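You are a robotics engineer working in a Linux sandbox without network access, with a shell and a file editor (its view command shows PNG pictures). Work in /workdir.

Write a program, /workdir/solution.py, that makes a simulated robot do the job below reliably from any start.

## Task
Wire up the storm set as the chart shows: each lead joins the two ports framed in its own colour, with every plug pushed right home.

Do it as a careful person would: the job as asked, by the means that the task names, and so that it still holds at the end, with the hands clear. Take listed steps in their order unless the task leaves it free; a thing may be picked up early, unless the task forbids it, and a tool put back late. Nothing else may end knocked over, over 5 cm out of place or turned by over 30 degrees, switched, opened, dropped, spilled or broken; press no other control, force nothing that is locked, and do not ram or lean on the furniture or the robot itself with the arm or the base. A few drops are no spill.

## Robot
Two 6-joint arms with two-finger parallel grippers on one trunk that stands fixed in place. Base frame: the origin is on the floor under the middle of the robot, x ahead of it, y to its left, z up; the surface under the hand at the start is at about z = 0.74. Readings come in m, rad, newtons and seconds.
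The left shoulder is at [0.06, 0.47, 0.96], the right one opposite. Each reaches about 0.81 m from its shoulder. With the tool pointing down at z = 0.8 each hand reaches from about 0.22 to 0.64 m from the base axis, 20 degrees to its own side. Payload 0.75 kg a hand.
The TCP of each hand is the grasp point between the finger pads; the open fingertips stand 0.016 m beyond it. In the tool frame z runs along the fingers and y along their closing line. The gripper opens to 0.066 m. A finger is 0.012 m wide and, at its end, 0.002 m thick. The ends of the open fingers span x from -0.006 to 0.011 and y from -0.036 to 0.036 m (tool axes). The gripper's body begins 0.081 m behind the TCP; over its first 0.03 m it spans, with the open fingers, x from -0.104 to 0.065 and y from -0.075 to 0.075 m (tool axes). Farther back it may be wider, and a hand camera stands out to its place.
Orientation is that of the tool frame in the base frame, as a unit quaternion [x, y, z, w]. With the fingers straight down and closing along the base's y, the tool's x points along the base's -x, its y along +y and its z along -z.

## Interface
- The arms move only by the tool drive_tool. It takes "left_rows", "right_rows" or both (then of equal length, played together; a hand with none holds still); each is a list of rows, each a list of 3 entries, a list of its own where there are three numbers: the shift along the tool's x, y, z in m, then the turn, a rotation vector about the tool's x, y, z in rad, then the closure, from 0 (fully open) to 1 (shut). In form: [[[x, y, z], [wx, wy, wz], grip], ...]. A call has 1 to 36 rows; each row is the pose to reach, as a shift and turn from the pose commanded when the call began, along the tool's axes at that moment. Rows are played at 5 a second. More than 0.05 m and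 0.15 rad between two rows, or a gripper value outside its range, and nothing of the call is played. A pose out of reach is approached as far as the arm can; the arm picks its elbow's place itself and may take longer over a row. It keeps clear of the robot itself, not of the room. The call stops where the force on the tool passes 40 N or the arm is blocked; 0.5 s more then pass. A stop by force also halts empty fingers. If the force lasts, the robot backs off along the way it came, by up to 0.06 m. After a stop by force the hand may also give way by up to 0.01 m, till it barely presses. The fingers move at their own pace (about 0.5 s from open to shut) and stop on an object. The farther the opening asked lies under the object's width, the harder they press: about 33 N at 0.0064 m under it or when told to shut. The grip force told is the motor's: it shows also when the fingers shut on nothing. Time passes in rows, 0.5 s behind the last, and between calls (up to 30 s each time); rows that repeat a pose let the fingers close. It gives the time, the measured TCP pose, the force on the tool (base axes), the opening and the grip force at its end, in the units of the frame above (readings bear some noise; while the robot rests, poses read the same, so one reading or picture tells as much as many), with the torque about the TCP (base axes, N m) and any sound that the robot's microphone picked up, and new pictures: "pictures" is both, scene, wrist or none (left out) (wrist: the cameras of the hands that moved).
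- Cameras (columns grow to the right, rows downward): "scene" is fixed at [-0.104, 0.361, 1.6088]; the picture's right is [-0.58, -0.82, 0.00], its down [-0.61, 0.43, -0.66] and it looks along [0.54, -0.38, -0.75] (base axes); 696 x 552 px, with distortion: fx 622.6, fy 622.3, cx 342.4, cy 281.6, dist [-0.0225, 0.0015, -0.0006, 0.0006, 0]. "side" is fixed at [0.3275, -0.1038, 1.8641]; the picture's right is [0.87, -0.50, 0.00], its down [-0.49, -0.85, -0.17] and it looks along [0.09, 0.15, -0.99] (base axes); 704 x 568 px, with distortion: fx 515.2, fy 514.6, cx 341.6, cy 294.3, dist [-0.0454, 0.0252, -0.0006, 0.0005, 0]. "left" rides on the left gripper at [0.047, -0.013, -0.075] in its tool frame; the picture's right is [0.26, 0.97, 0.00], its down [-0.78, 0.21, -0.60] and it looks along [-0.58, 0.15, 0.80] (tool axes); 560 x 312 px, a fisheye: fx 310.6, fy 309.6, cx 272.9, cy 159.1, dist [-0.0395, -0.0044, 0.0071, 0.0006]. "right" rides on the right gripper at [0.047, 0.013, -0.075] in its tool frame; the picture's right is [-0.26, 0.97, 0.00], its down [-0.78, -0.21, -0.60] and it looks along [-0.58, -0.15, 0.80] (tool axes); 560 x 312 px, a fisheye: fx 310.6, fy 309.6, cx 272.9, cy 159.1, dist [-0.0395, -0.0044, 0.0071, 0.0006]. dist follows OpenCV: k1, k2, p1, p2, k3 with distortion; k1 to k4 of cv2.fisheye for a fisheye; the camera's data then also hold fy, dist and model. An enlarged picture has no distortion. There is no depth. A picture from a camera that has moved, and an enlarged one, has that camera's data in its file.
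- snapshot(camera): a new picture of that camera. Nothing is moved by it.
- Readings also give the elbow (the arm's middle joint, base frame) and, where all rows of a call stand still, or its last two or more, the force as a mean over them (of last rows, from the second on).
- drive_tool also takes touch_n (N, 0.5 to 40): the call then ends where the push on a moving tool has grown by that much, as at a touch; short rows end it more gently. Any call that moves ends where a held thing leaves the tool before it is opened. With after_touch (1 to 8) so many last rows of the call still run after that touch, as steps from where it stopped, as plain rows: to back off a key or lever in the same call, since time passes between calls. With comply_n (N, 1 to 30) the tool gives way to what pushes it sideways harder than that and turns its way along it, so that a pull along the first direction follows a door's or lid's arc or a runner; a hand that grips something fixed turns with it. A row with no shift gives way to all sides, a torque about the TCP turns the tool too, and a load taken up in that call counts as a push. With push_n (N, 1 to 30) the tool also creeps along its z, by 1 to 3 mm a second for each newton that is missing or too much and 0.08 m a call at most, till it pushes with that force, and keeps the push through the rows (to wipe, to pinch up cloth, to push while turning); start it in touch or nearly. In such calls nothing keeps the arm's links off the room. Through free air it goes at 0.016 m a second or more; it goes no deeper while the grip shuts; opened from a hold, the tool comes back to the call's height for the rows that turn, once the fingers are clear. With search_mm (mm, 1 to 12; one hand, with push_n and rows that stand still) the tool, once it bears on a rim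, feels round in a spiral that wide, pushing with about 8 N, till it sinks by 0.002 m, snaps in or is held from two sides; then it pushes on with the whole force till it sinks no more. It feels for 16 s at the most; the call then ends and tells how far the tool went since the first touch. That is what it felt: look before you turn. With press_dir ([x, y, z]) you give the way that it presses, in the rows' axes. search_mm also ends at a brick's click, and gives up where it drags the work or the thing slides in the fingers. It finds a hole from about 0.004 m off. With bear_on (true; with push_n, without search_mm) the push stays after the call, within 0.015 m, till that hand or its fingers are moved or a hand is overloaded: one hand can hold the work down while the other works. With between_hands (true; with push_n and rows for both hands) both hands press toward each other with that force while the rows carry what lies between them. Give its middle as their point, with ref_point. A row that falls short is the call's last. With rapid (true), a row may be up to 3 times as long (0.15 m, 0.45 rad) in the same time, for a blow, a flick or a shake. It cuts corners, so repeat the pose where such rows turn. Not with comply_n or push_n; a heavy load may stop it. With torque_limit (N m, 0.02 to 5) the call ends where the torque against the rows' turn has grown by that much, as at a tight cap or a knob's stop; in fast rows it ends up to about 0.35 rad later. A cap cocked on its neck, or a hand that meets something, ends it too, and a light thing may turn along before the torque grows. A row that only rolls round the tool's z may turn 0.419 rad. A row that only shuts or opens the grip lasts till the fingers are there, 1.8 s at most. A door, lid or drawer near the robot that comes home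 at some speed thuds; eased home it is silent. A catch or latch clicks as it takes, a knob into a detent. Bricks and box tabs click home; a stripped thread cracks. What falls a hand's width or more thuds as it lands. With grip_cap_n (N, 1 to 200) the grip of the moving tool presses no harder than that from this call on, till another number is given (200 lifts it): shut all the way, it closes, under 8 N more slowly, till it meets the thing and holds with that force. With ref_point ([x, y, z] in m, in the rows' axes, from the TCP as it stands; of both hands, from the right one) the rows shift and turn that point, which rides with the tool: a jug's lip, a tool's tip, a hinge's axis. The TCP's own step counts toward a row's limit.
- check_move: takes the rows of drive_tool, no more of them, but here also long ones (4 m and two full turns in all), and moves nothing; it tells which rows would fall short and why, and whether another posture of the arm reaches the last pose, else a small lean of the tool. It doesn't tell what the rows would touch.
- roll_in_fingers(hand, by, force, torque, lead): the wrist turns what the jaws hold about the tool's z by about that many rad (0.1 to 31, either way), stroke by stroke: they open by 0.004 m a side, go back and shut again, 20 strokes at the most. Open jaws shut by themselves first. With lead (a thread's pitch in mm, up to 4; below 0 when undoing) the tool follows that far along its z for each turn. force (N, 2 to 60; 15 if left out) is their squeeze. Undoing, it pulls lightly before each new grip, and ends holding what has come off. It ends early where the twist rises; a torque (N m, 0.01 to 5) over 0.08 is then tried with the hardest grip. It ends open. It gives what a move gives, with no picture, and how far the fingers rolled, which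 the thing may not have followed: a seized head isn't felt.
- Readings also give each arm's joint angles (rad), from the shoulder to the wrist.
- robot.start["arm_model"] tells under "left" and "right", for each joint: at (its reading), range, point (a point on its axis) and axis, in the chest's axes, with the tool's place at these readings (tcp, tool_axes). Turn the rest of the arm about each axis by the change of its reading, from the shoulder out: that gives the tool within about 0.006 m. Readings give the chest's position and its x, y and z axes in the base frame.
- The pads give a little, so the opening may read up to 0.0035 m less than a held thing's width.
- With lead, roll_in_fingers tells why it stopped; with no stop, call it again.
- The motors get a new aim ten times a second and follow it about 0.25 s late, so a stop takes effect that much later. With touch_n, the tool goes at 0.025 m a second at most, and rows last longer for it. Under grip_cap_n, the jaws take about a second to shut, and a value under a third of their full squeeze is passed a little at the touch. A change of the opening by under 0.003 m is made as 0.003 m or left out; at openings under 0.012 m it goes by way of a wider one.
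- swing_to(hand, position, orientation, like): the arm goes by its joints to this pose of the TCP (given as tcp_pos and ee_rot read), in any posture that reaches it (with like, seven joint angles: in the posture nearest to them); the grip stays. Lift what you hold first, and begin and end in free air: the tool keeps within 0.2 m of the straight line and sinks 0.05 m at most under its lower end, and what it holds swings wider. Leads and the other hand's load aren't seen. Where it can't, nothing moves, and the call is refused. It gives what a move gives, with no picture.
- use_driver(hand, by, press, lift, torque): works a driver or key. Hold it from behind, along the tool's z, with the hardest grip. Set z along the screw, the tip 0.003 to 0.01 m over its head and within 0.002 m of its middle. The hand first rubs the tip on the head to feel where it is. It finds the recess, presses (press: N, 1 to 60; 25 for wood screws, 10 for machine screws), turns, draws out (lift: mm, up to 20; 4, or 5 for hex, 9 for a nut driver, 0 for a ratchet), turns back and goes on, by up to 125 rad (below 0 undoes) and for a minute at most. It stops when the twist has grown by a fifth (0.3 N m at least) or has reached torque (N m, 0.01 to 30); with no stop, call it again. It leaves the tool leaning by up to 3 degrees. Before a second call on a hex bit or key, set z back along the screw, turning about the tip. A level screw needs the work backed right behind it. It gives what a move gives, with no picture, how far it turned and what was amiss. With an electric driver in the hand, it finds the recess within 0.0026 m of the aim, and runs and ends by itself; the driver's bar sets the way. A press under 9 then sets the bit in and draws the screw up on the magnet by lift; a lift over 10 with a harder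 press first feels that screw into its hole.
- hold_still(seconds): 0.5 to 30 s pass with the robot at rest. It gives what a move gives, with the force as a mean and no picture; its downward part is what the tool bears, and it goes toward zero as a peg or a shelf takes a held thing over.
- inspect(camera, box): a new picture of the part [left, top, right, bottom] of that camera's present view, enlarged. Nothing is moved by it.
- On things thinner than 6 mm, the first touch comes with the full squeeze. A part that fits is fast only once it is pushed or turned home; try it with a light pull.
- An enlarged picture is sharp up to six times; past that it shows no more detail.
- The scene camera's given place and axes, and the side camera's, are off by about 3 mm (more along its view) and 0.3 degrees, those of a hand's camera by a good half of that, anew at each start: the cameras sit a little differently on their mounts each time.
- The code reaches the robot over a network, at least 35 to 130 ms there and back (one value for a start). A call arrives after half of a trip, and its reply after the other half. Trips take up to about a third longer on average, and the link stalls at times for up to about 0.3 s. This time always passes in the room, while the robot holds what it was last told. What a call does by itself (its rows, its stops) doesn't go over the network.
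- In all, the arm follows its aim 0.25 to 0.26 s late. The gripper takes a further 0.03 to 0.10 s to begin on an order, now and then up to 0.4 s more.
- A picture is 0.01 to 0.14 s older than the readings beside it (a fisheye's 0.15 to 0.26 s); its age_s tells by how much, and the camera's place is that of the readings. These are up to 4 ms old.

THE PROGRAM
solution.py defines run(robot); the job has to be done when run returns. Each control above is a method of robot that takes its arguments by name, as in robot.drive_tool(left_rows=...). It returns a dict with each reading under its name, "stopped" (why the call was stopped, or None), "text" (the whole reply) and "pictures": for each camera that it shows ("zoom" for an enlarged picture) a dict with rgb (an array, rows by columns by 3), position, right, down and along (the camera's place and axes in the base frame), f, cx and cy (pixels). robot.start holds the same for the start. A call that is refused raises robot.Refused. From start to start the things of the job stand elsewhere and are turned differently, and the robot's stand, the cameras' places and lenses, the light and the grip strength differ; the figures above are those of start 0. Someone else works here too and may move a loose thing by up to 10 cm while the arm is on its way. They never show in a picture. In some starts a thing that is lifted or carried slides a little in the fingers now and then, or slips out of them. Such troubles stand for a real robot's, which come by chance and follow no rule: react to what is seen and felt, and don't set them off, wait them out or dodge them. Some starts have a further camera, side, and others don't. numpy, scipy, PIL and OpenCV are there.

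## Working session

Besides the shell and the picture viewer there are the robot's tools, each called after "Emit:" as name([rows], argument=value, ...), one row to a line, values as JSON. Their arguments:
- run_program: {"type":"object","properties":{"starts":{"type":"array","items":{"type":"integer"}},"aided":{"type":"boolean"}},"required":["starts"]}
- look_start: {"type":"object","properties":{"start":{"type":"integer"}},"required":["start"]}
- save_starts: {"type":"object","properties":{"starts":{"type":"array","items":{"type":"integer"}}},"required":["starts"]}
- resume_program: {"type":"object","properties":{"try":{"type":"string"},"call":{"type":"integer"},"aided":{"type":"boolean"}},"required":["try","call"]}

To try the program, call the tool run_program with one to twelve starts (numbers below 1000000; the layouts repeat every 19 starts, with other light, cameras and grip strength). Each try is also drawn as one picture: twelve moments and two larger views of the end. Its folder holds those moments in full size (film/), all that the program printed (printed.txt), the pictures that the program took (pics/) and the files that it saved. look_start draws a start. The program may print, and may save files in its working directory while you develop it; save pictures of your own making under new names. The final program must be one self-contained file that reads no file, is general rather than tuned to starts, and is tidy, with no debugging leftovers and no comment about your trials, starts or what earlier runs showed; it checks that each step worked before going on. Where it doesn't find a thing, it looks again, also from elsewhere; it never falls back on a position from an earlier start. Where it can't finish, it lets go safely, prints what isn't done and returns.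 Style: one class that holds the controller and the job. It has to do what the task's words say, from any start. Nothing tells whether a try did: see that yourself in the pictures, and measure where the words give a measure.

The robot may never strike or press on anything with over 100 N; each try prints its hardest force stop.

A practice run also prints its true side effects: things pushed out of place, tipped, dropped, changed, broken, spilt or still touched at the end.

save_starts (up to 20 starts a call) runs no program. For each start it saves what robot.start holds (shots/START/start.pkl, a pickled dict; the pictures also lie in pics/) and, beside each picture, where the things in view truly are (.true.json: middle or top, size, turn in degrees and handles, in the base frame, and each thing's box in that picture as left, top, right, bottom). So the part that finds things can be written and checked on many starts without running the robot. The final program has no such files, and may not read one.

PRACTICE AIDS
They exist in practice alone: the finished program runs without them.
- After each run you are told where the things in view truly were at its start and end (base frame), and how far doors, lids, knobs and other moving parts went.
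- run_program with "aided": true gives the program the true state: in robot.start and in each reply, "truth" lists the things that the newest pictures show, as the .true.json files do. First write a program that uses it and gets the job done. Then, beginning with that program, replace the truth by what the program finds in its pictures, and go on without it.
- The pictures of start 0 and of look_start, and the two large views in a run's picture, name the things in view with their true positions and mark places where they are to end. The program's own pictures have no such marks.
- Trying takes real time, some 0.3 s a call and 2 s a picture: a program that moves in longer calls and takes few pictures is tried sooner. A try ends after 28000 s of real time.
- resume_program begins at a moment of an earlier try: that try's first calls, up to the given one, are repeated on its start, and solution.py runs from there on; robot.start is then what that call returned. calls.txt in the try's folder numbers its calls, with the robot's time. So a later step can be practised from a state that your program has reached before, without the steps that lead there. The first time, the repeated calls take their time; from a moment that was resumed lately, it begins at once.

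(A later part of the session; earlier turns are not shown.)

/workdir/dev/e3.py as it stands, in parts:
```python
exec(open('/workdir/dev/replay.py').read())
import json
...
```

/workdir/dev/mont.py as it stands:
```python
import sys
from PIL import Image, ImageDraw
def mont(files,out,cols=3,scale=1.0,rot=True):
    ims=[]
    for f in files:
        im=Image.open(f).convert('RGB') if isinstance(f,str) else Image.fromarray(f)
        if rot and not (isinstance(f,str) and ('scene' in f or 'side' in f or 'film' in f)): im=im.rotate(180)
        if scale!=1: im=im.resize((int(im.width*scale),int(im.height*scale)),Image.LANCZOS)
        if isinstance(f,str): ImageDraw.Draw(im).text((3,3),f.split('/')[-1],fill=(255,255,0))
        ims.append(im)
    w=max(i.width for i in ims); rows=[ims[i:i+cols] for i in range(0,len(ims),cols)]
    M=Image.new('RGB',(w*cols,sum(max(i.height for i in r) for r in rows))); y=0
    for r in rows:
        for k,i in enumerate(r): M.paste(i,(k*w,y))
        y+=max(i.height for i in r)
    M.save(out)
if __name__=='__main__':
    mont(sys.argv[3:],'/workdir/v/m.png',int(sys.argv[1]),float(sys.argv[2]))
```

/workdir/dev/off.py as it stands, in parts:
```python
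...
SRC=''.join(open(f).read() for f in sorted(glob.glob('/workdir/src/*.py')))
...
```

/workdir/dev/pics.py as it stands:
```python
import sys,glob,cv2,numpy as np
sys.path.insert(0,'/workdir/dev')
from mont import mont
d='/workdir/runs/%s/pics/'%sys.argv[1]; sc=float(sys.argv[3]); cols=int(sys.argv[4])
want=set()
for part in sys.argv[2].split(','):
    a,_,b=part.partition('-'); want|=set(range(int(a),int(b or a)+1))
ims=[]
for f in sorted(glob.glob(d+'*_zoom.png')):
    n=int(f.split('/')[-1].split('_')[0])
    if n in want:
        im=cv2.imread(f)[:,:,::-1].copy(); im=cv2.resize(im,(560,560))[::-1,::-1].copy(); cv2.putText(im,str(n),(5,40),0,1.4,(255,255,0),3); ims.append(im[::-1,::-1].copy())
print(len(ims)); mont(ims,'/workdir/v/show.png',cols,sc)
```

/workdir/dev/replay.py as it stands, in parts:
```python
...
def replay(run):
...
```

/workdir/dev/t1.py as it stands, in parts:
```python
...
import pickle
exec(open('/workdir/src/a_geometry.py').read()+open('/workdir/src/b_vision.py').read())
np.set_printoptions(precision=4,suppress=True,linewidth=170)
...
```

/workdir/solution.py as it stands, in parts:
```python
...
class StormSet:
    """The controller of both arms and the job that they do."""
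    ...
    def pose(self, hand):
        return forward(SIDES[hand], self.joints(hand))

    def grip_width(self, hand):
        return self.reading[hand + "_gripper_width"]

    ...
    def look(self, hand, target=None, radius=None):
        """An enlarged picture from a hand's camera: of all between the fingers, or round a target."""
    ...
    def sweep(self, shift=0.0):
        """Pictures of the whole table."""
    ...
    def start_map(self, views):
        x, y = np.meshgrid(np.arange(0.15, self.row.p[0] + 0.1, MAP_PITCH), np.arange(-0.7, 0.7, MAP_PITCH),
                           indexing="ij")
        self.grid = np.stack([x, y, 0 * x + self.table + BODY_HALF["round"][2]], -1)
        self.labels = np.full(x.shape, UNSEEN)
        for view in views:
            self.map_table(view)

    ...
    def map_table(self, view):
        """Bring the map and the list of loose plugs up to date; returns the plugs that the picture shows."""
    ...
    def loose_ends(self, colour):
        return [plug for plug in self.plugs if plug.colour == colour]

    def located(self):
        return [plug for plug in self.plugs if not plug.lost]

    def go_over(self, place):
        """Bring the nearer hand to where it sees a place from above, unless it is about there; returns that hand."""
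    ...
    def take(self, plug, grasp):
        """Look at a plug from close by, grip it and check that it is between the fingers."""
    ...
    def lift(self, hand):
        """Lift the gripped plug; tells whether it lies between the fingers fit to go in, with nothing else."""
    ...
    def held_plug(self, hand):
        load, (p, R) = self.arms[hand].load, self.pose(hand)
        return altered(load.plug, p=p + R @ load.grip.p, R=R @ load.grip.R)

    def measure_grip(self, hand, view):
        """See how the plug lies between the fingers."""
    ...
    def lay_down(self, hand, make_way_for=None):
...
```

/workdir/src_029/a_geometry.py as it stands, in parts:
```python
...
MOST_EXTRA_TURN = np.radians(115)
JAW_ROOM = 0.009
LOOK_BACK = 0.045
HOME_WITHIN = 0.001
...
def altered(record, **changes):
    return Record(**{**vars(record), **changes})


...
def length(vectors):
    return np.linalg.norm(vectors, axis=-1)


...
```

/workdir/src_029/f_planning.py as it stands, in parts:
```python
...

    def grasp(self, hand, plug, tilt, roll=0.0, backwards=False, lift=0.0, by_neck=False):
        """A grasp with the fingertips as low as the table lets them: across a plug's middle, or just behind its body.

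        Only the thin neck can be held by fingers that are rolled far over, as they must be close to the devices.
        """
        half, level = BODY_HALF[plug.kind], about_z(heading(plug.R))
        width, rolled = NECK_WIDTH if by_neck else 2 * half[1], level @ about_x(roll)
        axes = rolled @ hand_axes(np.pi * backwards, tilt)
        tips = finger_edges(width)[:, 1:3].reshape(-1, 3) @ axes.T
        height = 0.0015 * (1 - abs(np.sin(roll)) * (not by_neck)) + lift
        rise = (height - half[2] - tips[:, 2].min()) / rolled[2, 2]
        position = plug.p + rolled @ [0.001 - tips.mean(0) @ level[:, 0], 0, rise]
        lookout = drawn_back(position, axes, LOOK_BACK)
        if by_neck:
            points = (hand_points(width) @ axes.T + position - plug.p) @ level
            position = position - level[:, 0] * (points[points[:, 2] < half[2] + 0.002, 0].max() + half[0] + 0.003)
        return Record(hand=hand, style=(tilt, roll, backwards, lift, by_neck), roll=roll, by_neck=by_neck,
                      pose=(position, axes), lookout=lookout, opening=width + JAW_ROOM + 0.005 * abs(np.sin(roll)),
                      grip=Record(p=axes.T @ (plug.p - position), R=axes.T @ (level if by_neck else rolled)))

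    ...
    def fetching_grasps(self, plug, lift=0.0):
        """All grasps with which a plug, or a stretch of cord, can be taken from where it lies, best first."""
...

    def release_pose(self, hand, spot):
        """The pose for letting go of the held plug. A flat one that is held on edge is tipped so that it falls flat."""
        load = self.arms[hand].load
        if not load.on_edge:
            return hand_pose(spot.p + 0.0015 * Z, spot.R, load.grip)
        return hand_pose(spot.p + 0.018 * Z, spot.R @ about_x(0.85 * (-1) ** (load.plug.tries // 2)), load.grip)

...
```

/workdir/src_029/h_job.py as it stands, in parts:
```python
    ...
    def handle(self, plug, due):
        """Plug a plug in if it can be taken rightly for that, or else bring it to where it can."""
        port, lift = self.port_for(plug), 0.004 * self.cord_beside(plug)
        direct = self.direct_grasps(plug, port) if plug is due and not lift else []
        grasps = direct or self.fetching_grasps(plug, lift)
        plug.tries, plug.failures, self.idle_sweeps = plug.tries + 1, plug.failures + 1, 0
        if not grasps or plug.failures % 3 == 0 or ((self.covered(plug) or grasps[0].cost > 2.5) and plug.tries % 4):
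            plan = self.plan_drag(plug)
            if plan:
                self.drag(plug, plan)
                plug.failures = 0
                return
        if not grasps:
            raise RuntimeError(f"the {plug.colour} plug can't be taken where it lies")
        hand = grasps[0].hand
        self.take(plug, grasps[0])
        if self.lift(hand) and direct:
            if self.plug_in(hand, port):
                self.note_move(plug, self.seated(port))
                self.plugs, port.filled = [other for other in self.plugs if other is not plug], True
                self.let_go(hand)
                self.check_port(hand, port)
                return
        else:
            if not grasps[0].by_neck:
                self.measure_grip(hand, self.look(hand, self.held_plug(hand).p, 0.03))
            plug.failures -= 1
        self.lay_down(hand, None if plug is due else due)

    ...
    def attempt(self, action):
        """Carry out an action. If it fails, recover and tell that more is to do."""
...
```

View /workdir/v/show.png

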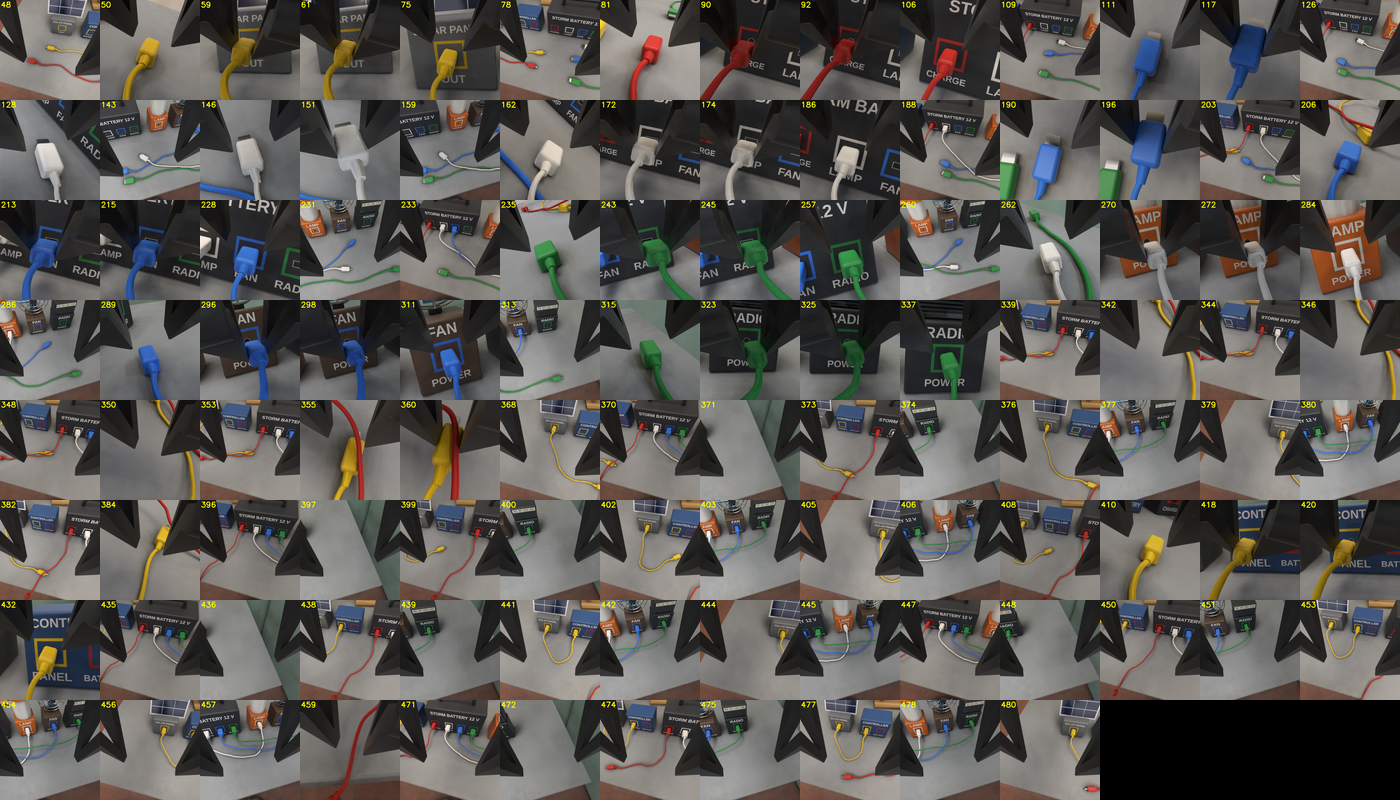

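Emit:
run_program(starts=[1088,1089,1090,1091,1092,1093,1095,1097,1099,1100])

```text
start 1088: the program ran to its end; ended at 543 s after 392 calls; force stops 0; side effects: none; picture: runs/031_start1088/film.png
truly, at the start (base frame, m): yellow lead middle [0.328, 0.163, 0.743]; yellow round plug middle [0.329, 0.311, 0.747], turned 0.0 degrees; yellow round plug middle [0.327, 0.015, 0.747], turned 180.0 degrees; red lead middle [0.25, 0.117, 0.743]; red round plug middle [0.248, 0.265, 0.747], turned 1.0 degrees; red round plug middle [0.252, -0.032, 0.747], turned -179.0 degrees; white lead middle [0.358, -0.336, 0.743]; white flat plug middle [0.371, -0.161, 0.747], turned -4.0 degrees; white round plug middle [0.345, -0.511, 0.747], turned 176.0 degrees; blue lead middle [0.279, -0.318, 0.743]; blue flat plug middle [0.283, -0.13, 0.747], turned -1.0 degrees; blue round plug middle [0.275, -0.506, 0.747], turned 179.0 degrees; green lead middle [0.224, -0.25, 0.743]; green flat plug middle [0.217, -0.047, 0.747], turned 2.0 degrees; green round plug middle [0.231, -0.453, 0.747], turned -178.0 degrees; wiring chart middle [0.68, -0.05, 0.928], turned -94.0 degrees
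truly, at the end (base frame, m): yellow lead middle [0.333, 0.203, 0.767]; yellow round plug middle [0.411, 0.265, 0.78], turned -90.0 degrees; yellow round plug middle [0.411, 0.152, 0.78], turned -90.0 degrees; red lead middle [0.331, 0.044, 0.768]; red round plug middle [0.411, 0.098, 0.78], turned -90.0 degrees; red round plug middle [0.411, 0.005, 0.78], turned -90.0 degrees; white lead middle [0.333, -0.164, 0.761]; white flat plug middle [0.41, -0.055, 0.78], turned -90.0 degrees; white round plug middle [0.411, -0.26, 0.78], turned -89.0 degrees; blue lead middle [0.337, -0.237, 0.766]; blue flat plug middle [0.41, -0.105, 0.78], turned -90.0 degrees; blue round plug middle [0.411, -0.365, 0.78], turned -90.0 degrees; green lead middle [0.35, -0.315, 0.772]; green flat plug middle [0.41, -0.155, 0.78], turned -90.0 degrees; green round plug middle [0.411, -0.475, 0.78], turned -90.0 degrees
All plugs are home.

start 1089: the program ran to its end; ended at 547 s after 398 calls; force stops 0; side effects: none; picture: runs/031_start1089/film.png
truly, at the start (base frame, m): yellow lead middle [0.476, 0.351, 0.743]; yellow round plug middle [0.465, 0.499, 0.747], turned 4.0 degrees; yellow round plug middle [0.488, 0.203, 0.747], turned -176.0 degrees; red lead middle [0.4, 0.306, 0.743]; red round plug middle [0.414, 0.454, 0.747], turned -5.0 degrees; red round plug middle [0.386, 0.159, 0.747], turned 175.0 degrees; white lead middle [0.467, -0.139, 0.743]; white flat plug middle [0.441, 0.035, 0.747], turned 9.0 degrees; white round plug middle [0.493, -0.313, 0.747], turned -171.0 degrees; blue lead middle [0.391, -0.2, 0.743]; blue flat plug middle [0.402, -0.012, 0.747], turned -3.0 degrees; blue round plug middle [0.379, -0.388, 0.747], turned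 177.0 degrees; green lead middle [0.319, -0.198, 0.743]; green flat plug middle [0.332, 0.004, 0.747], turned -4.0 degrees; green round plug middle [0.307, -0.401, 0.747], turned 176.0 degrees
truly, at the end (base frame, m): yellow lead middle [0.433, 0.352, 0.769]; yellow round plug middle [0.511, 0.415, 0.78], turned -90.0 degrees; yellow round plug middle [0.511, 0.302, 0.78], turned -90.0 degrees; red lead middle [0.431, 0.194, 0.767]; red round plug middle [0.511, 0.248, 0.78], turned -90.0 degrees; red round plug middle [0.511, 0.155, 0.78], turned -90.0 degrees; white lead middle [0.433, -0.014, 0.764]; white flat plug middle [0.511, 0.095, 0.78], turned -90.0 degrees; white round plug middle [0.51, -0.11, 0.781], turned -90.0 degrees; blue lead middle [0.436, -0.087, 0.767]; blue flat plug middle [0.51, 0.045, 0.78], turned -90.0 degrees; blue round plug middle [0.511, -0.215, 0.78], turned -90.0 degrees; green lead middle [0.449, -0.164, 0.773]; green flat plug middle [0.51, -0.005, 0.78], turned -90.0 degrees; green round plug middle [0.511, -0.325, 0.78], turned -90.0 degrees
All plugs are home.

start 1090: the program ran to its end; ended at 505 s after 386 calls; force stops 0; side effects: none; picture: runs/031_start1090/film.png
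truly, at the start (base frame, m): yellow lead middle [0.458, 0.34, 0.744]; yellow round plug middle [0.512, 0.475, 0.747], turned -19.0 degrees; yellow round plug middle [0.428, 0.194, 0.747], turned 164.0 degrees; red lead middle [0.341, 0.288, 0.743]; red round plug middle [0.354, 0.436, 0.747], turned -5.0 degrees; red round plug middle [0.328, 0.14, 0.747], turned 175.0 degrees; white lead middle [0.435, -0.102, 0.743]; white flat plug middle [0.427, 0.073, 0.747], turned 3.0 degrees; white round plug middle [0.444, -0.278, 0.747], turned -177.0 degrees; blue lead middle [0.345, -0.206, 0.743]; blue flat plug middle [0.343, -0.018, 0.747], turned 0.0 degrees; blue round plug middle [0.346, -0.395, 0.747], turned -180.0 degrees; green lead middle [0.389, -0.27, 0.743]; green flat plug middle [0.406, -0.068, 0.747], turned -5.0 degrees; green round plug middle [0.372, -0.473, 0.747], turned 175.0 degrees; wiring chart middle [0.727, 0.07, 0.928], turned -102.0 degrees
truly, at the end (base frame, m): yellow lead middle [0.386, 0.321, 0.771]; yellow round plug middle [0.461, 0.365, 0.78], turned -90.0 degrees; yellow round plug middle [0.461, 0.252, 0.78], turned -90.0 degrees; red lead middle [0.381, 0.143, 0.767]; red round plug middle [0.461, 0.198, 0.78], turned -90.0 degrees; red round plug middle [0.461, 0.105, 0.78], turned -90.0 degrees; white lead middle [0.384, -0.063, 0.76]; white flat plug middle [0.46, 0.045, 0.78], turned -90.0 degrees; white round plug middle [0.461, -0.161, 0.78], turned -88.0 degrees; blue lead middle [0.387, -0.137, 0.766]; blue flat plug middle [0.46, -0.005, 0.78], turned -90.0 degrees; blue round plug middle [0.461, -0.265, 0.78], turned -90.0 degrees; green lead middle [0.399, -0.214, 0.769]; green flat plug middle [0.46, -0.055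, 0.78], turned -89.0 degrees; green round plug middle [0.461, -0.375, 0.78], turned -90.0 degrees
All plugs are home.

start 1091: the program ran to its end; ended at 504 s after 393 calls; force stops 0; side effects: none; picture: runs/031_start1091/film.png
truly, at the start (base frame, m): yellow lead middle [0.443, 0.118, 0.743]; yellow round plug middle [0.488, 0.259, 0.747], turned -18.0 degrees; yellow round plug middle [0.399, -0.024, 0.747], turned 162.0 degrees; red lead middle [0.418, 0.225, 0.743]; red round plug middle [0.461, 0.367, 0.747], turned -17.0 degrees; red round plug middle [0.374, 0.084, 0.747], turned 163.0 degrees; white lead middle [0.466, -0.23, 0.745]; white flat plug middle [0.481, -0.057, 0.747], turned -3.0 degrees; white round plug middle [0.477, -0.4, 0.747], turned -164.0 degrees; blue lead middle [0.458, -0.317, 0.743]; blue flat plug middle [0.456, -0.131, 0.747], turned -1.0 degrees; blue round plug middle [0.463, -0.504, 0.747], turned -177.0 degrees; green lead middle [0.364, -0.274, 0.743]; green flat plug middle [0.356, -0.071, 0.747], turned 2.0 degrees; green round plug middle [0.372, -0.477, 0.747], turned -178.0 degrees
truly, at the end (base frame, m): yellow lead middle [0.434, 0.251, 0.768]; yellow round plug middle [0.511, 0.315, 0.78], turned -90.0 degrees; yellow round plug middle [0.511, 0.202, 0.78], turned -90.0 degrees; red lead middle [0.431, 0.094, 0.767]; red round plug middle [0.511, 0.148, 0.78], turned -90.0 degrees; red round plug middle [0.511, 0.055, 0.78], turned -90.0 degrees; white lead middle [0.433, -0.115, 0.761]; white flat plug middle [0.51, -0.005, 0.78], turned -90.0 degrees; white round plug middle [0.511, -0.21, 0.78], turned -89.0 degrees; blue lead middle [0.439, -0.188, 0.762]; blue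 flat plug middle [0.51, -0.055, 0.78], turned -90.0 degrees; blue round plug middle [0.511, -0.315, 0.78], turned -89.0 degrees; green lead middle [0.449, -0.264, 0.772]; green flat plug middle [0.51, -0.105, 0.78], turned -90.0 degrees; green round plug middle [0.511, -0.425, 0.78], turned -90.0 degrees
All plugs are home.

start 1092: the program ran to its end; ended at 555 s after 428 calls; force stops 0; side effects: none; picture: runs/031_start1092/film.png
truly, at the start (base frame, m): yellow lead middle [0.42, 0.273, 0.743]; yellow round plug middle [0.444, 0.418, 0.747], turned -5.0 degrees; yellow round plug middle [0.397, 0.129, 0.747], turned 176.0 degrees; red lead middle [0.425, 0.284, 0.744]; red round plug middle [0.377, 0.425, 0.747], turned 17.0 degrees; red round plug middle [0.466, 0.141, 0.747], turned -169.0 degrees; white lead middle [0.474, -0.182, 0.743]; white flat plug middle [0.484, -0.006, 0.747], turned -3.0 degrees; white round plug middle [0.465, -0.357, 0.747], turned 177.0 degrees; blue lead middle [0.417, -0.177, 0.743]; blue flat plug middle [0.419, 0.011, 0.747], turned -1.0 degrees; blue round plug middle [0.415, -0.365, 0.747], turned 179.0 degrees; green lead middle [0.369, -0.289, 0.743]; green flat plug middle [0.361, -0.086, 0.747], turned 2.0 degrees; green round plug middle [0.377, -0.492, 0.747], turned -178.0 degrees; wiring chart middle [0.735, 0.039, 0.928], turned -94.0 degrees
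truly, at the end (base frame, m): yellow lead middle [0.433, 0.302, 0.769]; yellow round plug middle [0.511, 0.365, 0.78], turned -90.0 degrees; yellow round plug middle [0.511, 0.252, 0.78], turned -90.0 degrees; red lead middle [0.431, 0.143, 0.768]; red round plug middle [0.511, 0.198, 0.78], turned -90.0 degrees; red round plug middle [0.511, 0.105, 0.78], turned -90.0 degrees; white lead middle [0.432, -0.064, 0.766]; white flat plug middle [0.51, 0.045, 0.78], turned -90.0 degrees; white round plug middle [0.511, -0.16, 0.78], turned -90.0 degrees; blue lead middle [0.439, -0.137, 0.762]; blue flat plug middle [0.51, -0.005, 0.78], turned -90.0 degrees; blue round plug middle [0.511, -0.265, 0.78], turned -90.0 degrees; green lead middle [0.449, -0.215, 0.77]; green flat plug middle [0.51, -0.056, 0.78], turned -89.0 degrees; green round plug middle [0.511, -0.375, 0.78], turned -90.0 degrees
Setback: stopped in row 6 (right hand): the held thing left the tool; the commanded pose is now the measured one
Setback: the white plug is not between the fingers
Setback: stopped in row 2 (left hand): the arm was blocked; the commanded pose is now the measured one
All plugs are home.

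start 1093: the program ran to its end; ended at 539 s after 387 calls; force stops 0; side effects: none; picture: runs/031_start1093/film.png
truly, at the start (base frame, m): yellow lead middle [0.425, 0.292, 0.744]; yellow round plug middle [0.438, 0.441, 0.747], turned -2.0 degrees; yellow round plug middle [0.428, 0.145, 0.747], turned 178.0 degrees; red lead middle [0.391, 0.196, 0.743]; red round plug middle [0.439, 0.336, 0.747], turned -19.0 degrees; red round plug middle [0.343, 0.055, 0.747], turned 161.0 degrees; white lead middle [0.403, -0.178, 0.743]; white flat plug middle [0.423, -0.004, 0.747], turned -7.0 degrees; white round plug middle [0.383, -0.353, 0.747], turned 175.0 degrees; blue lead middle [0.365, -0.213, 0.743]; blue flat plug middle [0.333, -0.03, 0.747], turned 17.0 degrees; blue round plug middle [0.372, -0.401, 0.747], turned -177.0 degrees; green lead middle [0.308, -0.289, 0.743]; green flat plug middle [0.292, -0.088, 0.747], turned -1.0 degrees; green round plug middle [0.33, -0.49, 0.747], turned -170.0 degrees; wiring chart middle [0.688, -0.085, 0.928], turned -83.0 degrees
truly, at the end (base frame, m): yellow lead middle [0.383, 0.305, 0.768]; yellow round plug middle [0.461, 0.365, 0.78], turned -90.0 degrees; yellow round plug middle [0.461, 0.252, 0.78], turned -90.0 degrees; red lead middle [0.385, 0.138, 0.765]; red round plug middle [0.461, 0.198, 0.78], turned -90.0 degrees; red round plug middle [0.461, 0.105, 0.78], turned -90.0 degrees; white lead middle [0.383, -0.064, 0.76]; white round plug middle [0.461, -0.16, 0.78], turned -90.0 degrees; blue lead middle [0.387, -0.135, 0.765]; blue flat plug middle [0.46, -0.005, 0.78], turned -90.0 degrees; blue round plug middle [0.461, -0.265, 0.78], turned -90.0 degrees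; green lead middle [0.399, -0.215, 0.772]; green flat plug middle [0.46, -0.056, 0.78], turned -89.0 degrees; green round plug middle [0.461, -0.375, 0.78], turned -90.0 degrees
All plugs are home.

start 1095: the program ran to its end; ended at 441 s after 325 calls; force stops 0; side effects: none; picture: runs/031_start1095/film.png
truly, at the start (base frame, m): yellow lead middle [0.381, 0.174, 0.743]; yellow round plug middle [0.343, 0.318, 0.747], turned 15.0 degrees; yellow round plug middle [0.419, 0.031, 0.747], turned -165.0 degrees; red lead middle [0.318, 0.251, 0.743]; red round plug middle [0.325, 0.399, 0.747], turned -3.0 degrees; red round plug middle [0.311, 0.103, 0.747], turned 177.0 degrees; white lead middle [0.411, -0.224, 0.743]; white flat plug middle [0.399, -0.049, 0.747], turned 4.0 degrees; white round plug middle [0.424, -0.399, 0.747], turned -176.0 degrees; blue lead middle [0.36, -0.283, 0.743]; blue flat plug middle [0.345, -0.096, 0.747], turned 5.0 degrees; blue round plug middle [0.375, -0.471, 0.747], turned -176.0 degrees; green lead middle [0.263, -0.12, 0.743]; green flat plug middle [0.264, 0.083, 0.747], turned 0.0 degrees; green round plug middle [0.262, -0.323, 0.747], turned 180.0 degrees; wiring chart middle [0.734, 0.049, 0.928], turned -88.0 degrees
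truly, at the end (base frame, m): yellow lead middle [0.383, 0.251, 0.77]; yellow round plug middle [0.461, 0.315, 0.78], turned -90.0 degrees; yellow round plug middle [0.461, 0.202, 0.78], turned -90.0 degrees; red lead middle [0.381, 0.093, 0.767]; red round plug middle [0.461, 0.148, 0.78], turned -90.0 degrees; red round plug middle [0.461, 0.055, 0.78], turned -90.0 degrees; white lead middle [0.383, -0.114, 0.761]; white flat plug middle [0.46, -0.005, 0.78], turned -90.0 degrees; white round plug middle [0.461, -0.21, 0.78], turned -90.0 degrees; blue lead middle [0.387, -0.187, 0.766]; blue flat plug middle [0.46, -0.055, 0.78], turned -90.0 degrees; blue round plug middle [0.461, -0.315, 0.78], turned -90.0 degrees; green lead middle [0.399, -0.264, 0.772]; green flat plug middle [0.46, -0.105, 0.78], turned -90.0 degrees; green round plug middle [0.461, -0.425, 0.78], turned -90.0 degrees
All plugs are home.

start 1097: the program ran to its end; ended at 569 s after 407 calls; force stops 0; side effects: none; picture: runs/031_start1097/film.png
truly, at the start (base frame, m): yellow lead middle [0.421, 0.262, 0.743]; yellow round plug middle [0.443, 0.408, 0.747], turned -8.0 degrees; yellow round plug middle [0.4, 0.115, 0.747], turned 172.0 degrees; red lead middle [0.422, 0.348, 0.744]; red round plug middle [0.423, 0.496, 0.747], turned 1.0 degrees; red round plug middle [0.429, 0.2, 0.747], turned -179.0 degrees; white lead middle [0.477, -0.115, 0.743]; white flat plug middle [0.486, 0.06, 0.747], turned -3.0 degrees; white round plug middle [0.469, -0.29, 0.747], turned 177.0 degrees; blue lead middle [0.419, -0.213, 0.743]; blue flat plug middle [0.38, -0.029, 0.747], turned 12.0 degrees; blue round plug middle [0.458, -0.397, 0.747], turned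 -168.0 degrees; green lead middle [0.358, -0.159, 0.743]; green flat plug middle [0.327, 0.041, 0.747], turned 9.0 degrees; green round plug middle [0.39, -0.36, 0.747], turned -171.0 degrees
truly, at the end (base frame, m): yellow lead middle [0.433, 0.351, 0.768]; yellow round plug middle [0.511, 0.415, 0.78], turned -89.0 degrees; yellow round plug middle [0.511, 0.302, 0.78], turned -90.0 degrees; red lead middle [0.431, 0.195, 0.771]; red round plug middle [0.511, 0.248, 0.78], turned -90.0 degrees; red round plug middle [0.511, 0.155, 0.78], turned -90.0 degrees; white lead middle [0.433, -0.013, 0.762]; white flat plug middle [0.51, 0.095, 0.78], turned -90.0 degrees; white round plug middle [0.511, -0.11, 0.78], turned -89.0 degrees; blue lead middle [0.437, -0.087, 0.766]; blue flat plug middle [0.51, 0.045, 0.78], turned -89.0 degrees; blue round plug middle [0.511, -0.215, 0.78], turned -90.0 degrees; green lead middle [0.449, -0.165, 0.772]; green flat plug middle [0.51, -0.006, 0.78], turned -89.0 degrees; green round plug middle [0.511, -0.325, 0.78], turned -90.0 degrees
Setback: the red plug can't be taken where it lies
Setback: the red plug can't be taken where it lies
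Setback: the red plug can't be taken where it lies
Setback: the red plug can't be taken where it lies
Setback: the red plug can't be taken where it lies
Setback: the red lead can't be gripped as planned
All plugs are home.

start 1099: the program ran to its end; ended at 586 s after 416 calls; force stops 0; side effects: none; picture: runs/031_start1099/film.png
truly, at the start (base frame, m): yellow lead middle [0.442, 0.293, 0.743]; yellow round plug middle [0.442, 0.441, 0.747], turned 0.0 degrees; yellow round plug middle [0.443, 0.145, 0.747], turned -180.0 degrees; red lead middle [0.366, 0.349, 0.743]; red round plug middle [0.374, 0.497, 0.747], turned -3.0 degrees; red round plug middle [0.359, 0.201, 0.747], turned 177.0 degrees; white lead middle [0.447, -0.161, 0.744]; white flat plug middle [0.483, 0.009, 0.747], turned -8.0 degrees; white round plug middle [0.418, -0.331, 0.747], turned 178.0 degrees; blue lead middle [0.455, -0.139, 0.743]; blue flat plug middle [0.422, 0.046, 0.747], turned 10.0 degrees; blue round plug middle [0.488, -0.325, 0.747], turned -170.0 degrees; green lead middle [0.329, -0.159, 0.743]; green flat plug middle [0.342, 0.044, 0.747], turned -4.0 degrees; green round plug middle [0.315, -0.362, 0.747], turned 176.0 degrees
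truly, at the end (base frame, m): yellow lead middle [0.433, 0.353, 0.769]; yellow round plug middle [0.511, 0.415, 0.78], turned -90.0 degrees; yellow round plug middle [0.511, 0.302, 0.78], turned -90.0 degrees; red lead middle [0.431, 0.193, 0.767]; red round plug middle [0.511, 0.248, 0.78], turned -90.0 degrees; red round plug middle [0.511, 0.155, 0.78], turned -90.0 degrees; white lead middle [0.432, -0.013, 0.762]; white flat plug middle [0.51, 0.095, 0.78], turned -90.0 degrees; white round plug middle [0.511, -0.11, 0.78], turned -90.0 degrees; blue lead middle [0.438, -0.087, 0.763]; blue flat plug middle [0.511, 0.045, 0.78], turned -90.0 degrees; blue round plug middle [0.511, -0.215, 0.78], turned -90.0 degrees; green lead middle [0.449, -0.164, 0.772]; green flat plug middle [0.51, -0.005, 0.78], turned -90.0 degrees; green round plug middle [0.511, -0.325, 0.78], turned -90.0 degrees
All plugs are home.

start 1100: the program ran to its end; ended at 572 s after 424 calls; force stops 0; side effects: none; picture: runs/031_start1100/film.png
truly, at the start (base frame, m): yellow lead middle [0.416, 0.139, 0.743]; yellow round plug middle [0.42, 0.287, 0.747], turned -2.0 degrees; yellow round plug middle [0.412, -0.009, 0.747], turned 178.0 degrees; red lead middle [0.356, 0.326, 0.743]; red round plug middle [0.371, 0.473, 0.747], turned -6.0 degrees; red round plug middle [0.341, 0.178, 0.747], turned 174.0 degrees; white lead middle [0.492, -0.085, 0.744]; white flat plug middle [0.497, 0.09, 0.747], turned 2.0 degrees; white round plug middle [0.47, -0.26, 0.748], turned 169.0 degrees; blue lead middle [0.486, -0.158, 0.744]; blue flat plug middle [0.465, 0.028, 0.747], turned 10.0 degrees; blue round plug middle [0.492, -0.345, 0.747], turned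 180.0 degrees; green lead middle [0.335, -0.149, 0.743]; green flat plug middle [0.31, 0.053, 0.747], turned 7.0 degrees; green round plug middle [0.36, -0.35, 0.747], turned -173.0 degrees
truly, at the end (base frame, m): yellow lead middle [0.433, 0.352, 0.77]; yellow round plug middle [0.511, 0.415, 0.78], turned -90.0 degrees; yellow round plug middle [0.511, 0.302, 0.78], turned -90.0 degrees; red lead middle [0.431, 0.193, 0.769]; red round plug middle [0.511, 0.248, 0.78], turned -90.0 degrees; red round plug middle [0.511, 0.155, 0.78], turned -90.0 degrees; white lead middle [0.432, -0.013, 0.764]; white flat plug middle [0.51, 0.095, 0.78], turned -90.0 degrees; white round plug middle [0.51, -0.11, 0.78], turned -89.0 degrees; blue lead middle [0.438, -0.087, 0.764]; blue flat plug middle [0.51, 0.045, 0.78], turned -90.0 degrees; blue round plug middle [0.511, -0.215, 0.78], turned -90.0 degrees; green lead middle [0.449, -0.164, 0.772]; green flat plug middle [0.511, -0.005, 0.78], turned -90.0 degrees; green round plug middle [0.511, -0.325, 0.78], turned -90.0 degrees
Setback: stopped in row 1 (left hand): the held thing left the tool; the commanded pose is now the measured one
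Setback: the blue plug is not between the fingers
All plugs are home.
```

```bash
cd /workdir; python3 dev/pics.py 031_start1092 47-400 0.19 14; cp v/show.png v/a.png; python3 dev/pics.py 031_start1097 47-260 0.19 14; cp v/show.png v/b.png; python3 - <<'EOF'
import glob,cv2,numpy as np
a,b=cv2.imread('v/a.png'),cv2.imread('v/b.png'); W=a.shape[1]
fs=sorted(glob.glob('runs/031_start1093/pics/*_zoom.png'))[-10:]
c=np.hstack([cv2.resize(cv2.imread(f)[::-1,::-1],(148,148)) for f in fs]); c=cv2.resize(c,(W,148))
gap=np.full((12,W,3),255,np.uint8)
cv2.imwrite('v/show.png',np.vstack([a,gap,b,gap,c]))
EOF
```

```text
67
40
```

View /workdir/v/show.png

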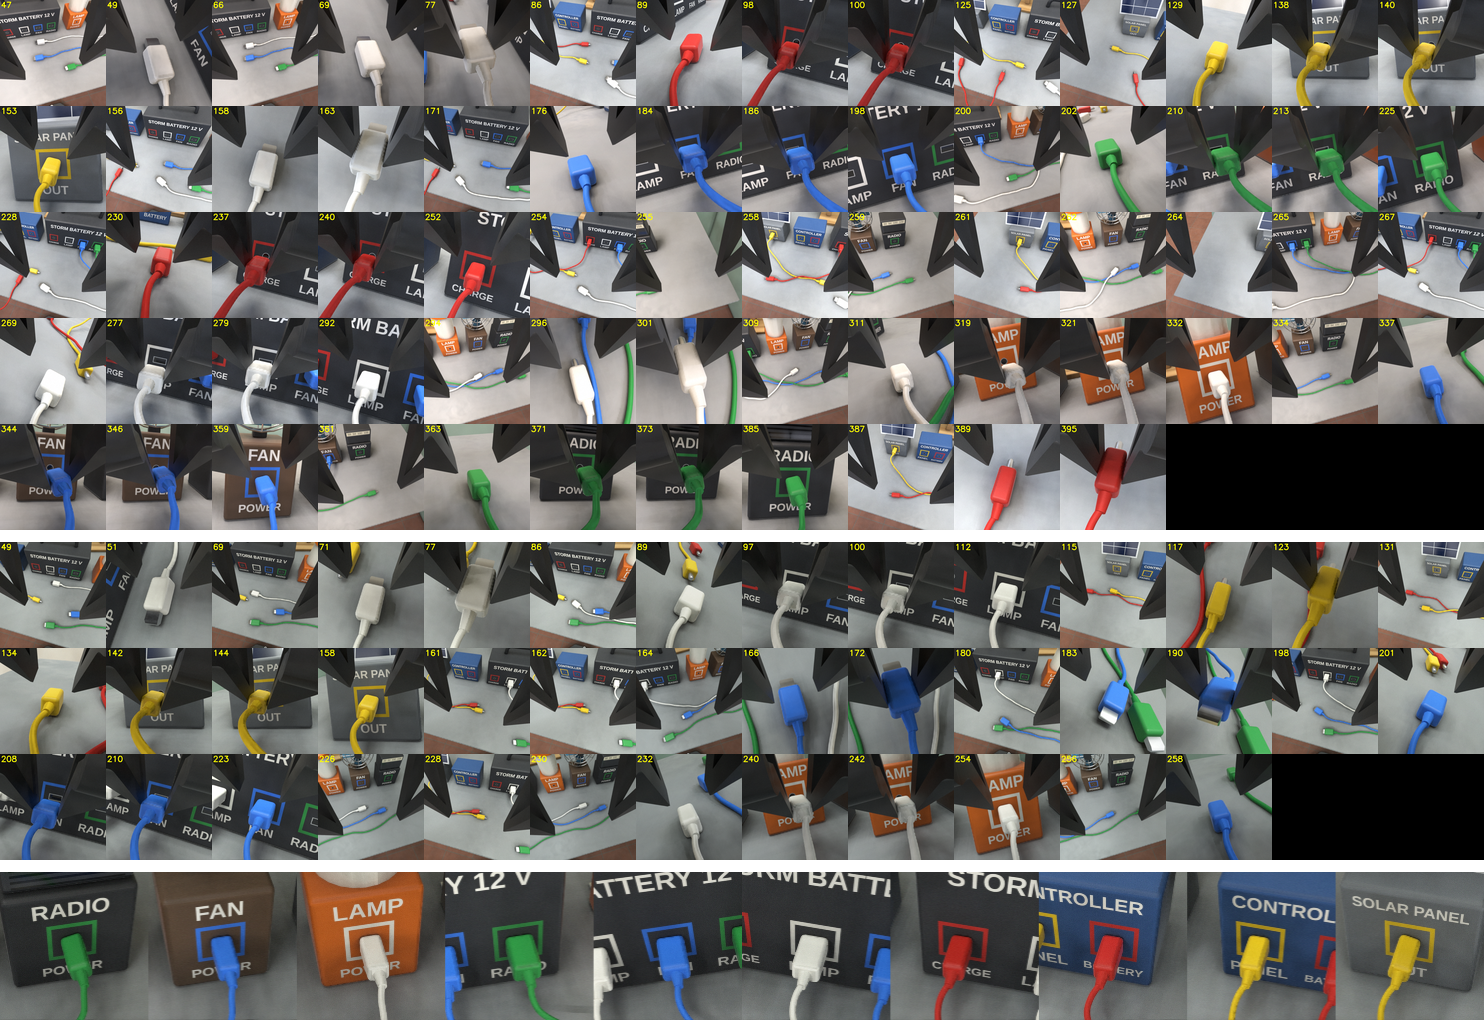

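```bash
cd /workdir; python3 dev/pics.py 031_start1097 260-400 0.25 10
```

```text
29
```

View /workdir/v/show.png

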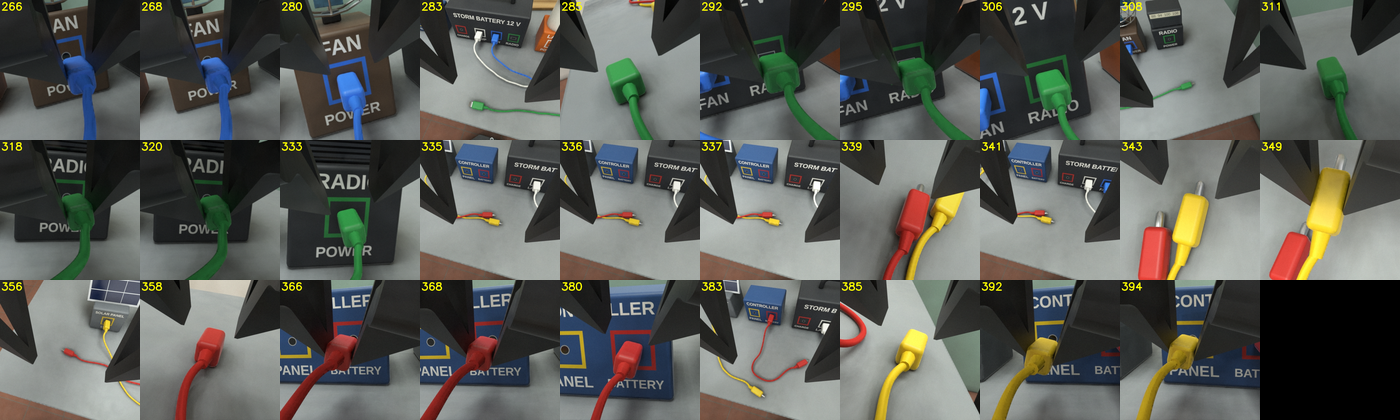

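Emit:
save_starts(starts=[1097,1081])

```text
shots/1097: start.pkl, pics/000_scene.true.json, pics/000_right.true.json, pics/000_left.true.json, pics/000_side.true.json
shots/1081: start.pkl, pics/000_scene.true.json, pics/000_right.true.json, pics/000_left.true.json, pics/000_side.true.json
```

```bash
cd /workdir; python3 - <<'EOF'
def sub(f,a,b):
    s=open(f).read(); assert s.count(a)==1,(f,a,s.count(a)); open(f,'w').write(s.replace(a,b))
F='src/f_planning.py'
sub(F,'backwards=False, lift=0.0, by_neck=False):','backwards=False, lift=0.0, by_neck=False, room=JAW_ROOM):')
sub(F,'style=(tilt, roll, backwards, lift, by_neck), roll=roll','style=(tilt, roll, backwards, lift, by_neck, room), roll=roll')
sub(F,'opening=width + JAW_ROOM + 0.005','opening=width + room + 0.005')
sub(F,'''    def release_pose(self, hand, spot):''','''    def wedging_grasps(self, plug):
        """Grasps on a plug that others lie against: barely open, the fingers slide down the groove between them.

        Those others will be pushed aside, so they count as lost from here on.
        """
        neighbours = [other for other in self.located() if other is not plug and length(other.p - plug.p) < 0.035]
        for other in neighbours:
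            other.lost = True
        return [self.grasp(grasp.hand, plug, *grasp.style[:-1], room=WEDGING_ROOM, cost=grasp.cost)
                for grasp in self.fetching_grasps(plug, 0.003) if neighbours and abs(grasp.roll) < 0.15]

    def release_pose(self, hand, spot):''')
sub(F,'''        return [self.grasp(grasp.hand, plug, *grasp.style[:-1], room=WEDGING_ROOM, cost=grasp.cost)
                for grasp in self.fetching_grasps(plug, 0.003) if neighbours and abs(grasp.roll) < 0.15]''','''        return [altered(self.grasp(grasp.hand, plug, *grasp.style[:-1], room=WEDGING_ROOM), cost=grasp.cost)
                for grasp in self.fetching_grasps(plug, 0.002) if neighbours and abs(grasp.roll) < 0.15]''')
sub('src/a_geometry.py','JAW_ROOM = 0.009\n','JAW_ROOM, WEDGING_ROOM = 0.009, 0.002\n')
sub('src/h_job.py','''        plug.tries, plug.failures, self.idle_sweeps = plug.tries + 1, plug.failures + 1, 0
''','''        plug.tries, plug.failures, self.idle_sweeps = plug.tries + 1, plug.failures + 1, 0
        if not grasps and plug.failures > 3:
            grasps = self.wedging_grasps(plug)
''')
EOF
cat > dev/mkresume.py <<'EOF'
exec(open('/workdir/dev/replay.py').read())
import base64,zlib
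run,filled,extra=sys.argv[1],sys.argv[2].split(','),sys.argv[3]
j,view=replay(run)
for i,p in enumerate(sorted(j.ports,key=lambda p:-p.p[1])): p.filled=str(i) in filled
st=dict(row=j.row,table=j.table,ports=j.ports,errors={h:a.errors for h,a in j.arms.items()},mounts={h:a.mount for h,a in j.arms.items()},spans=j.spans,
        lens={h:{k:(v if k!='rgb' else np.zeros_like(v)) for k,v in a.lens.items()} for h,a in j.arms.items()})
open('/workdir/solution.py','w').write(SRC+'''

import pickle,zlib,base64
ST=pickle.loads(zlib.decompress(base64.b64decode(%r)))
def run(robot):
    class R:
        Refused=robot.Refused
        start=dict(robot.start,pictures=ST['lens'])
        def __getattr__(s,k): return getattr(robot,k)
    j=StormSet(R()); j.row,j.table,j.ports,j.spans=ST['row'],ST['table'],ST['ports'],ST['spans']
    for h,a in j.arms.items(): a.errors,a.mount=ST['errors'][h],ST['mounts'][h]
    j.start_map(j.sweep())
    print([(p.colour,p.kind,p.p.round(3).tolist()) for p in j.plugs])
%s
'''%(base64.b64encode(zlib.compress(pickle.dumps(st))),open(extra).read()))
EOF
cat > dev/x_wedge.txt <<'EOF'
    def wedge(colour):
        plug=min(j.loose_ends(colour),key=lambda p:abs(p.p[1]-YY)); j.map_table(j.look(j.go_over(plug.p)))
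        print('normal',len(j.fetching_grasps(plug,0.004)))
        gs=j.wedging_grasps(plug); g=gs[0]; print('wedge',len(gs),g.hand,g.style,g.cost,g.opening)
        orig=j.set_fingers
        def sf(h,o): print('force',j.reading[h+'_contact_force'],'z',round(j.pose(h)[0][2]-j.table,4),'w',j.grip_width(h)); j.look(h,plug.p,0.04); orig(h,o)
        j.set_fingers=sf; j.take(plug,g); j.set_fingers=orig
        print('width',j.grip_width(g.hand),j.lift(g.hand)); j.measure_grip(g.hand,j.look(g.hand,j.held_plug(g.hand).p,0.03)); j.lay_down(g.hand); j.look(j.go_over(plug.p))
    YY=0.0; j.attempt(lambda: wedge('blue'))
EOF
python3 - <<'EOF'
import glob
for r,n in (('030_start1081',407),('031_start1097',335)):
    k=[int(f.split('/')[-1][:3]) for f in sorted(glob.glob(f'/workdir/runs/{r}/pics/*_zoom.png'))].index(n)
    L=[l for l in open(f'/workdir/runs/{r}/calls.txt') if 'inspect' in l]; print(r,L[k].strip())
EOF
python3 dev/mkresume.py 030_start1081 0,1,2,3,4,5,6,9 dev/x_wedge.txt; python3 -c "import solution"; wc -c solution.py
```

```text
030_start1081 365 500.4 s inspect
031_start1097 295 416.2 s inspect
781537 solution.py
```

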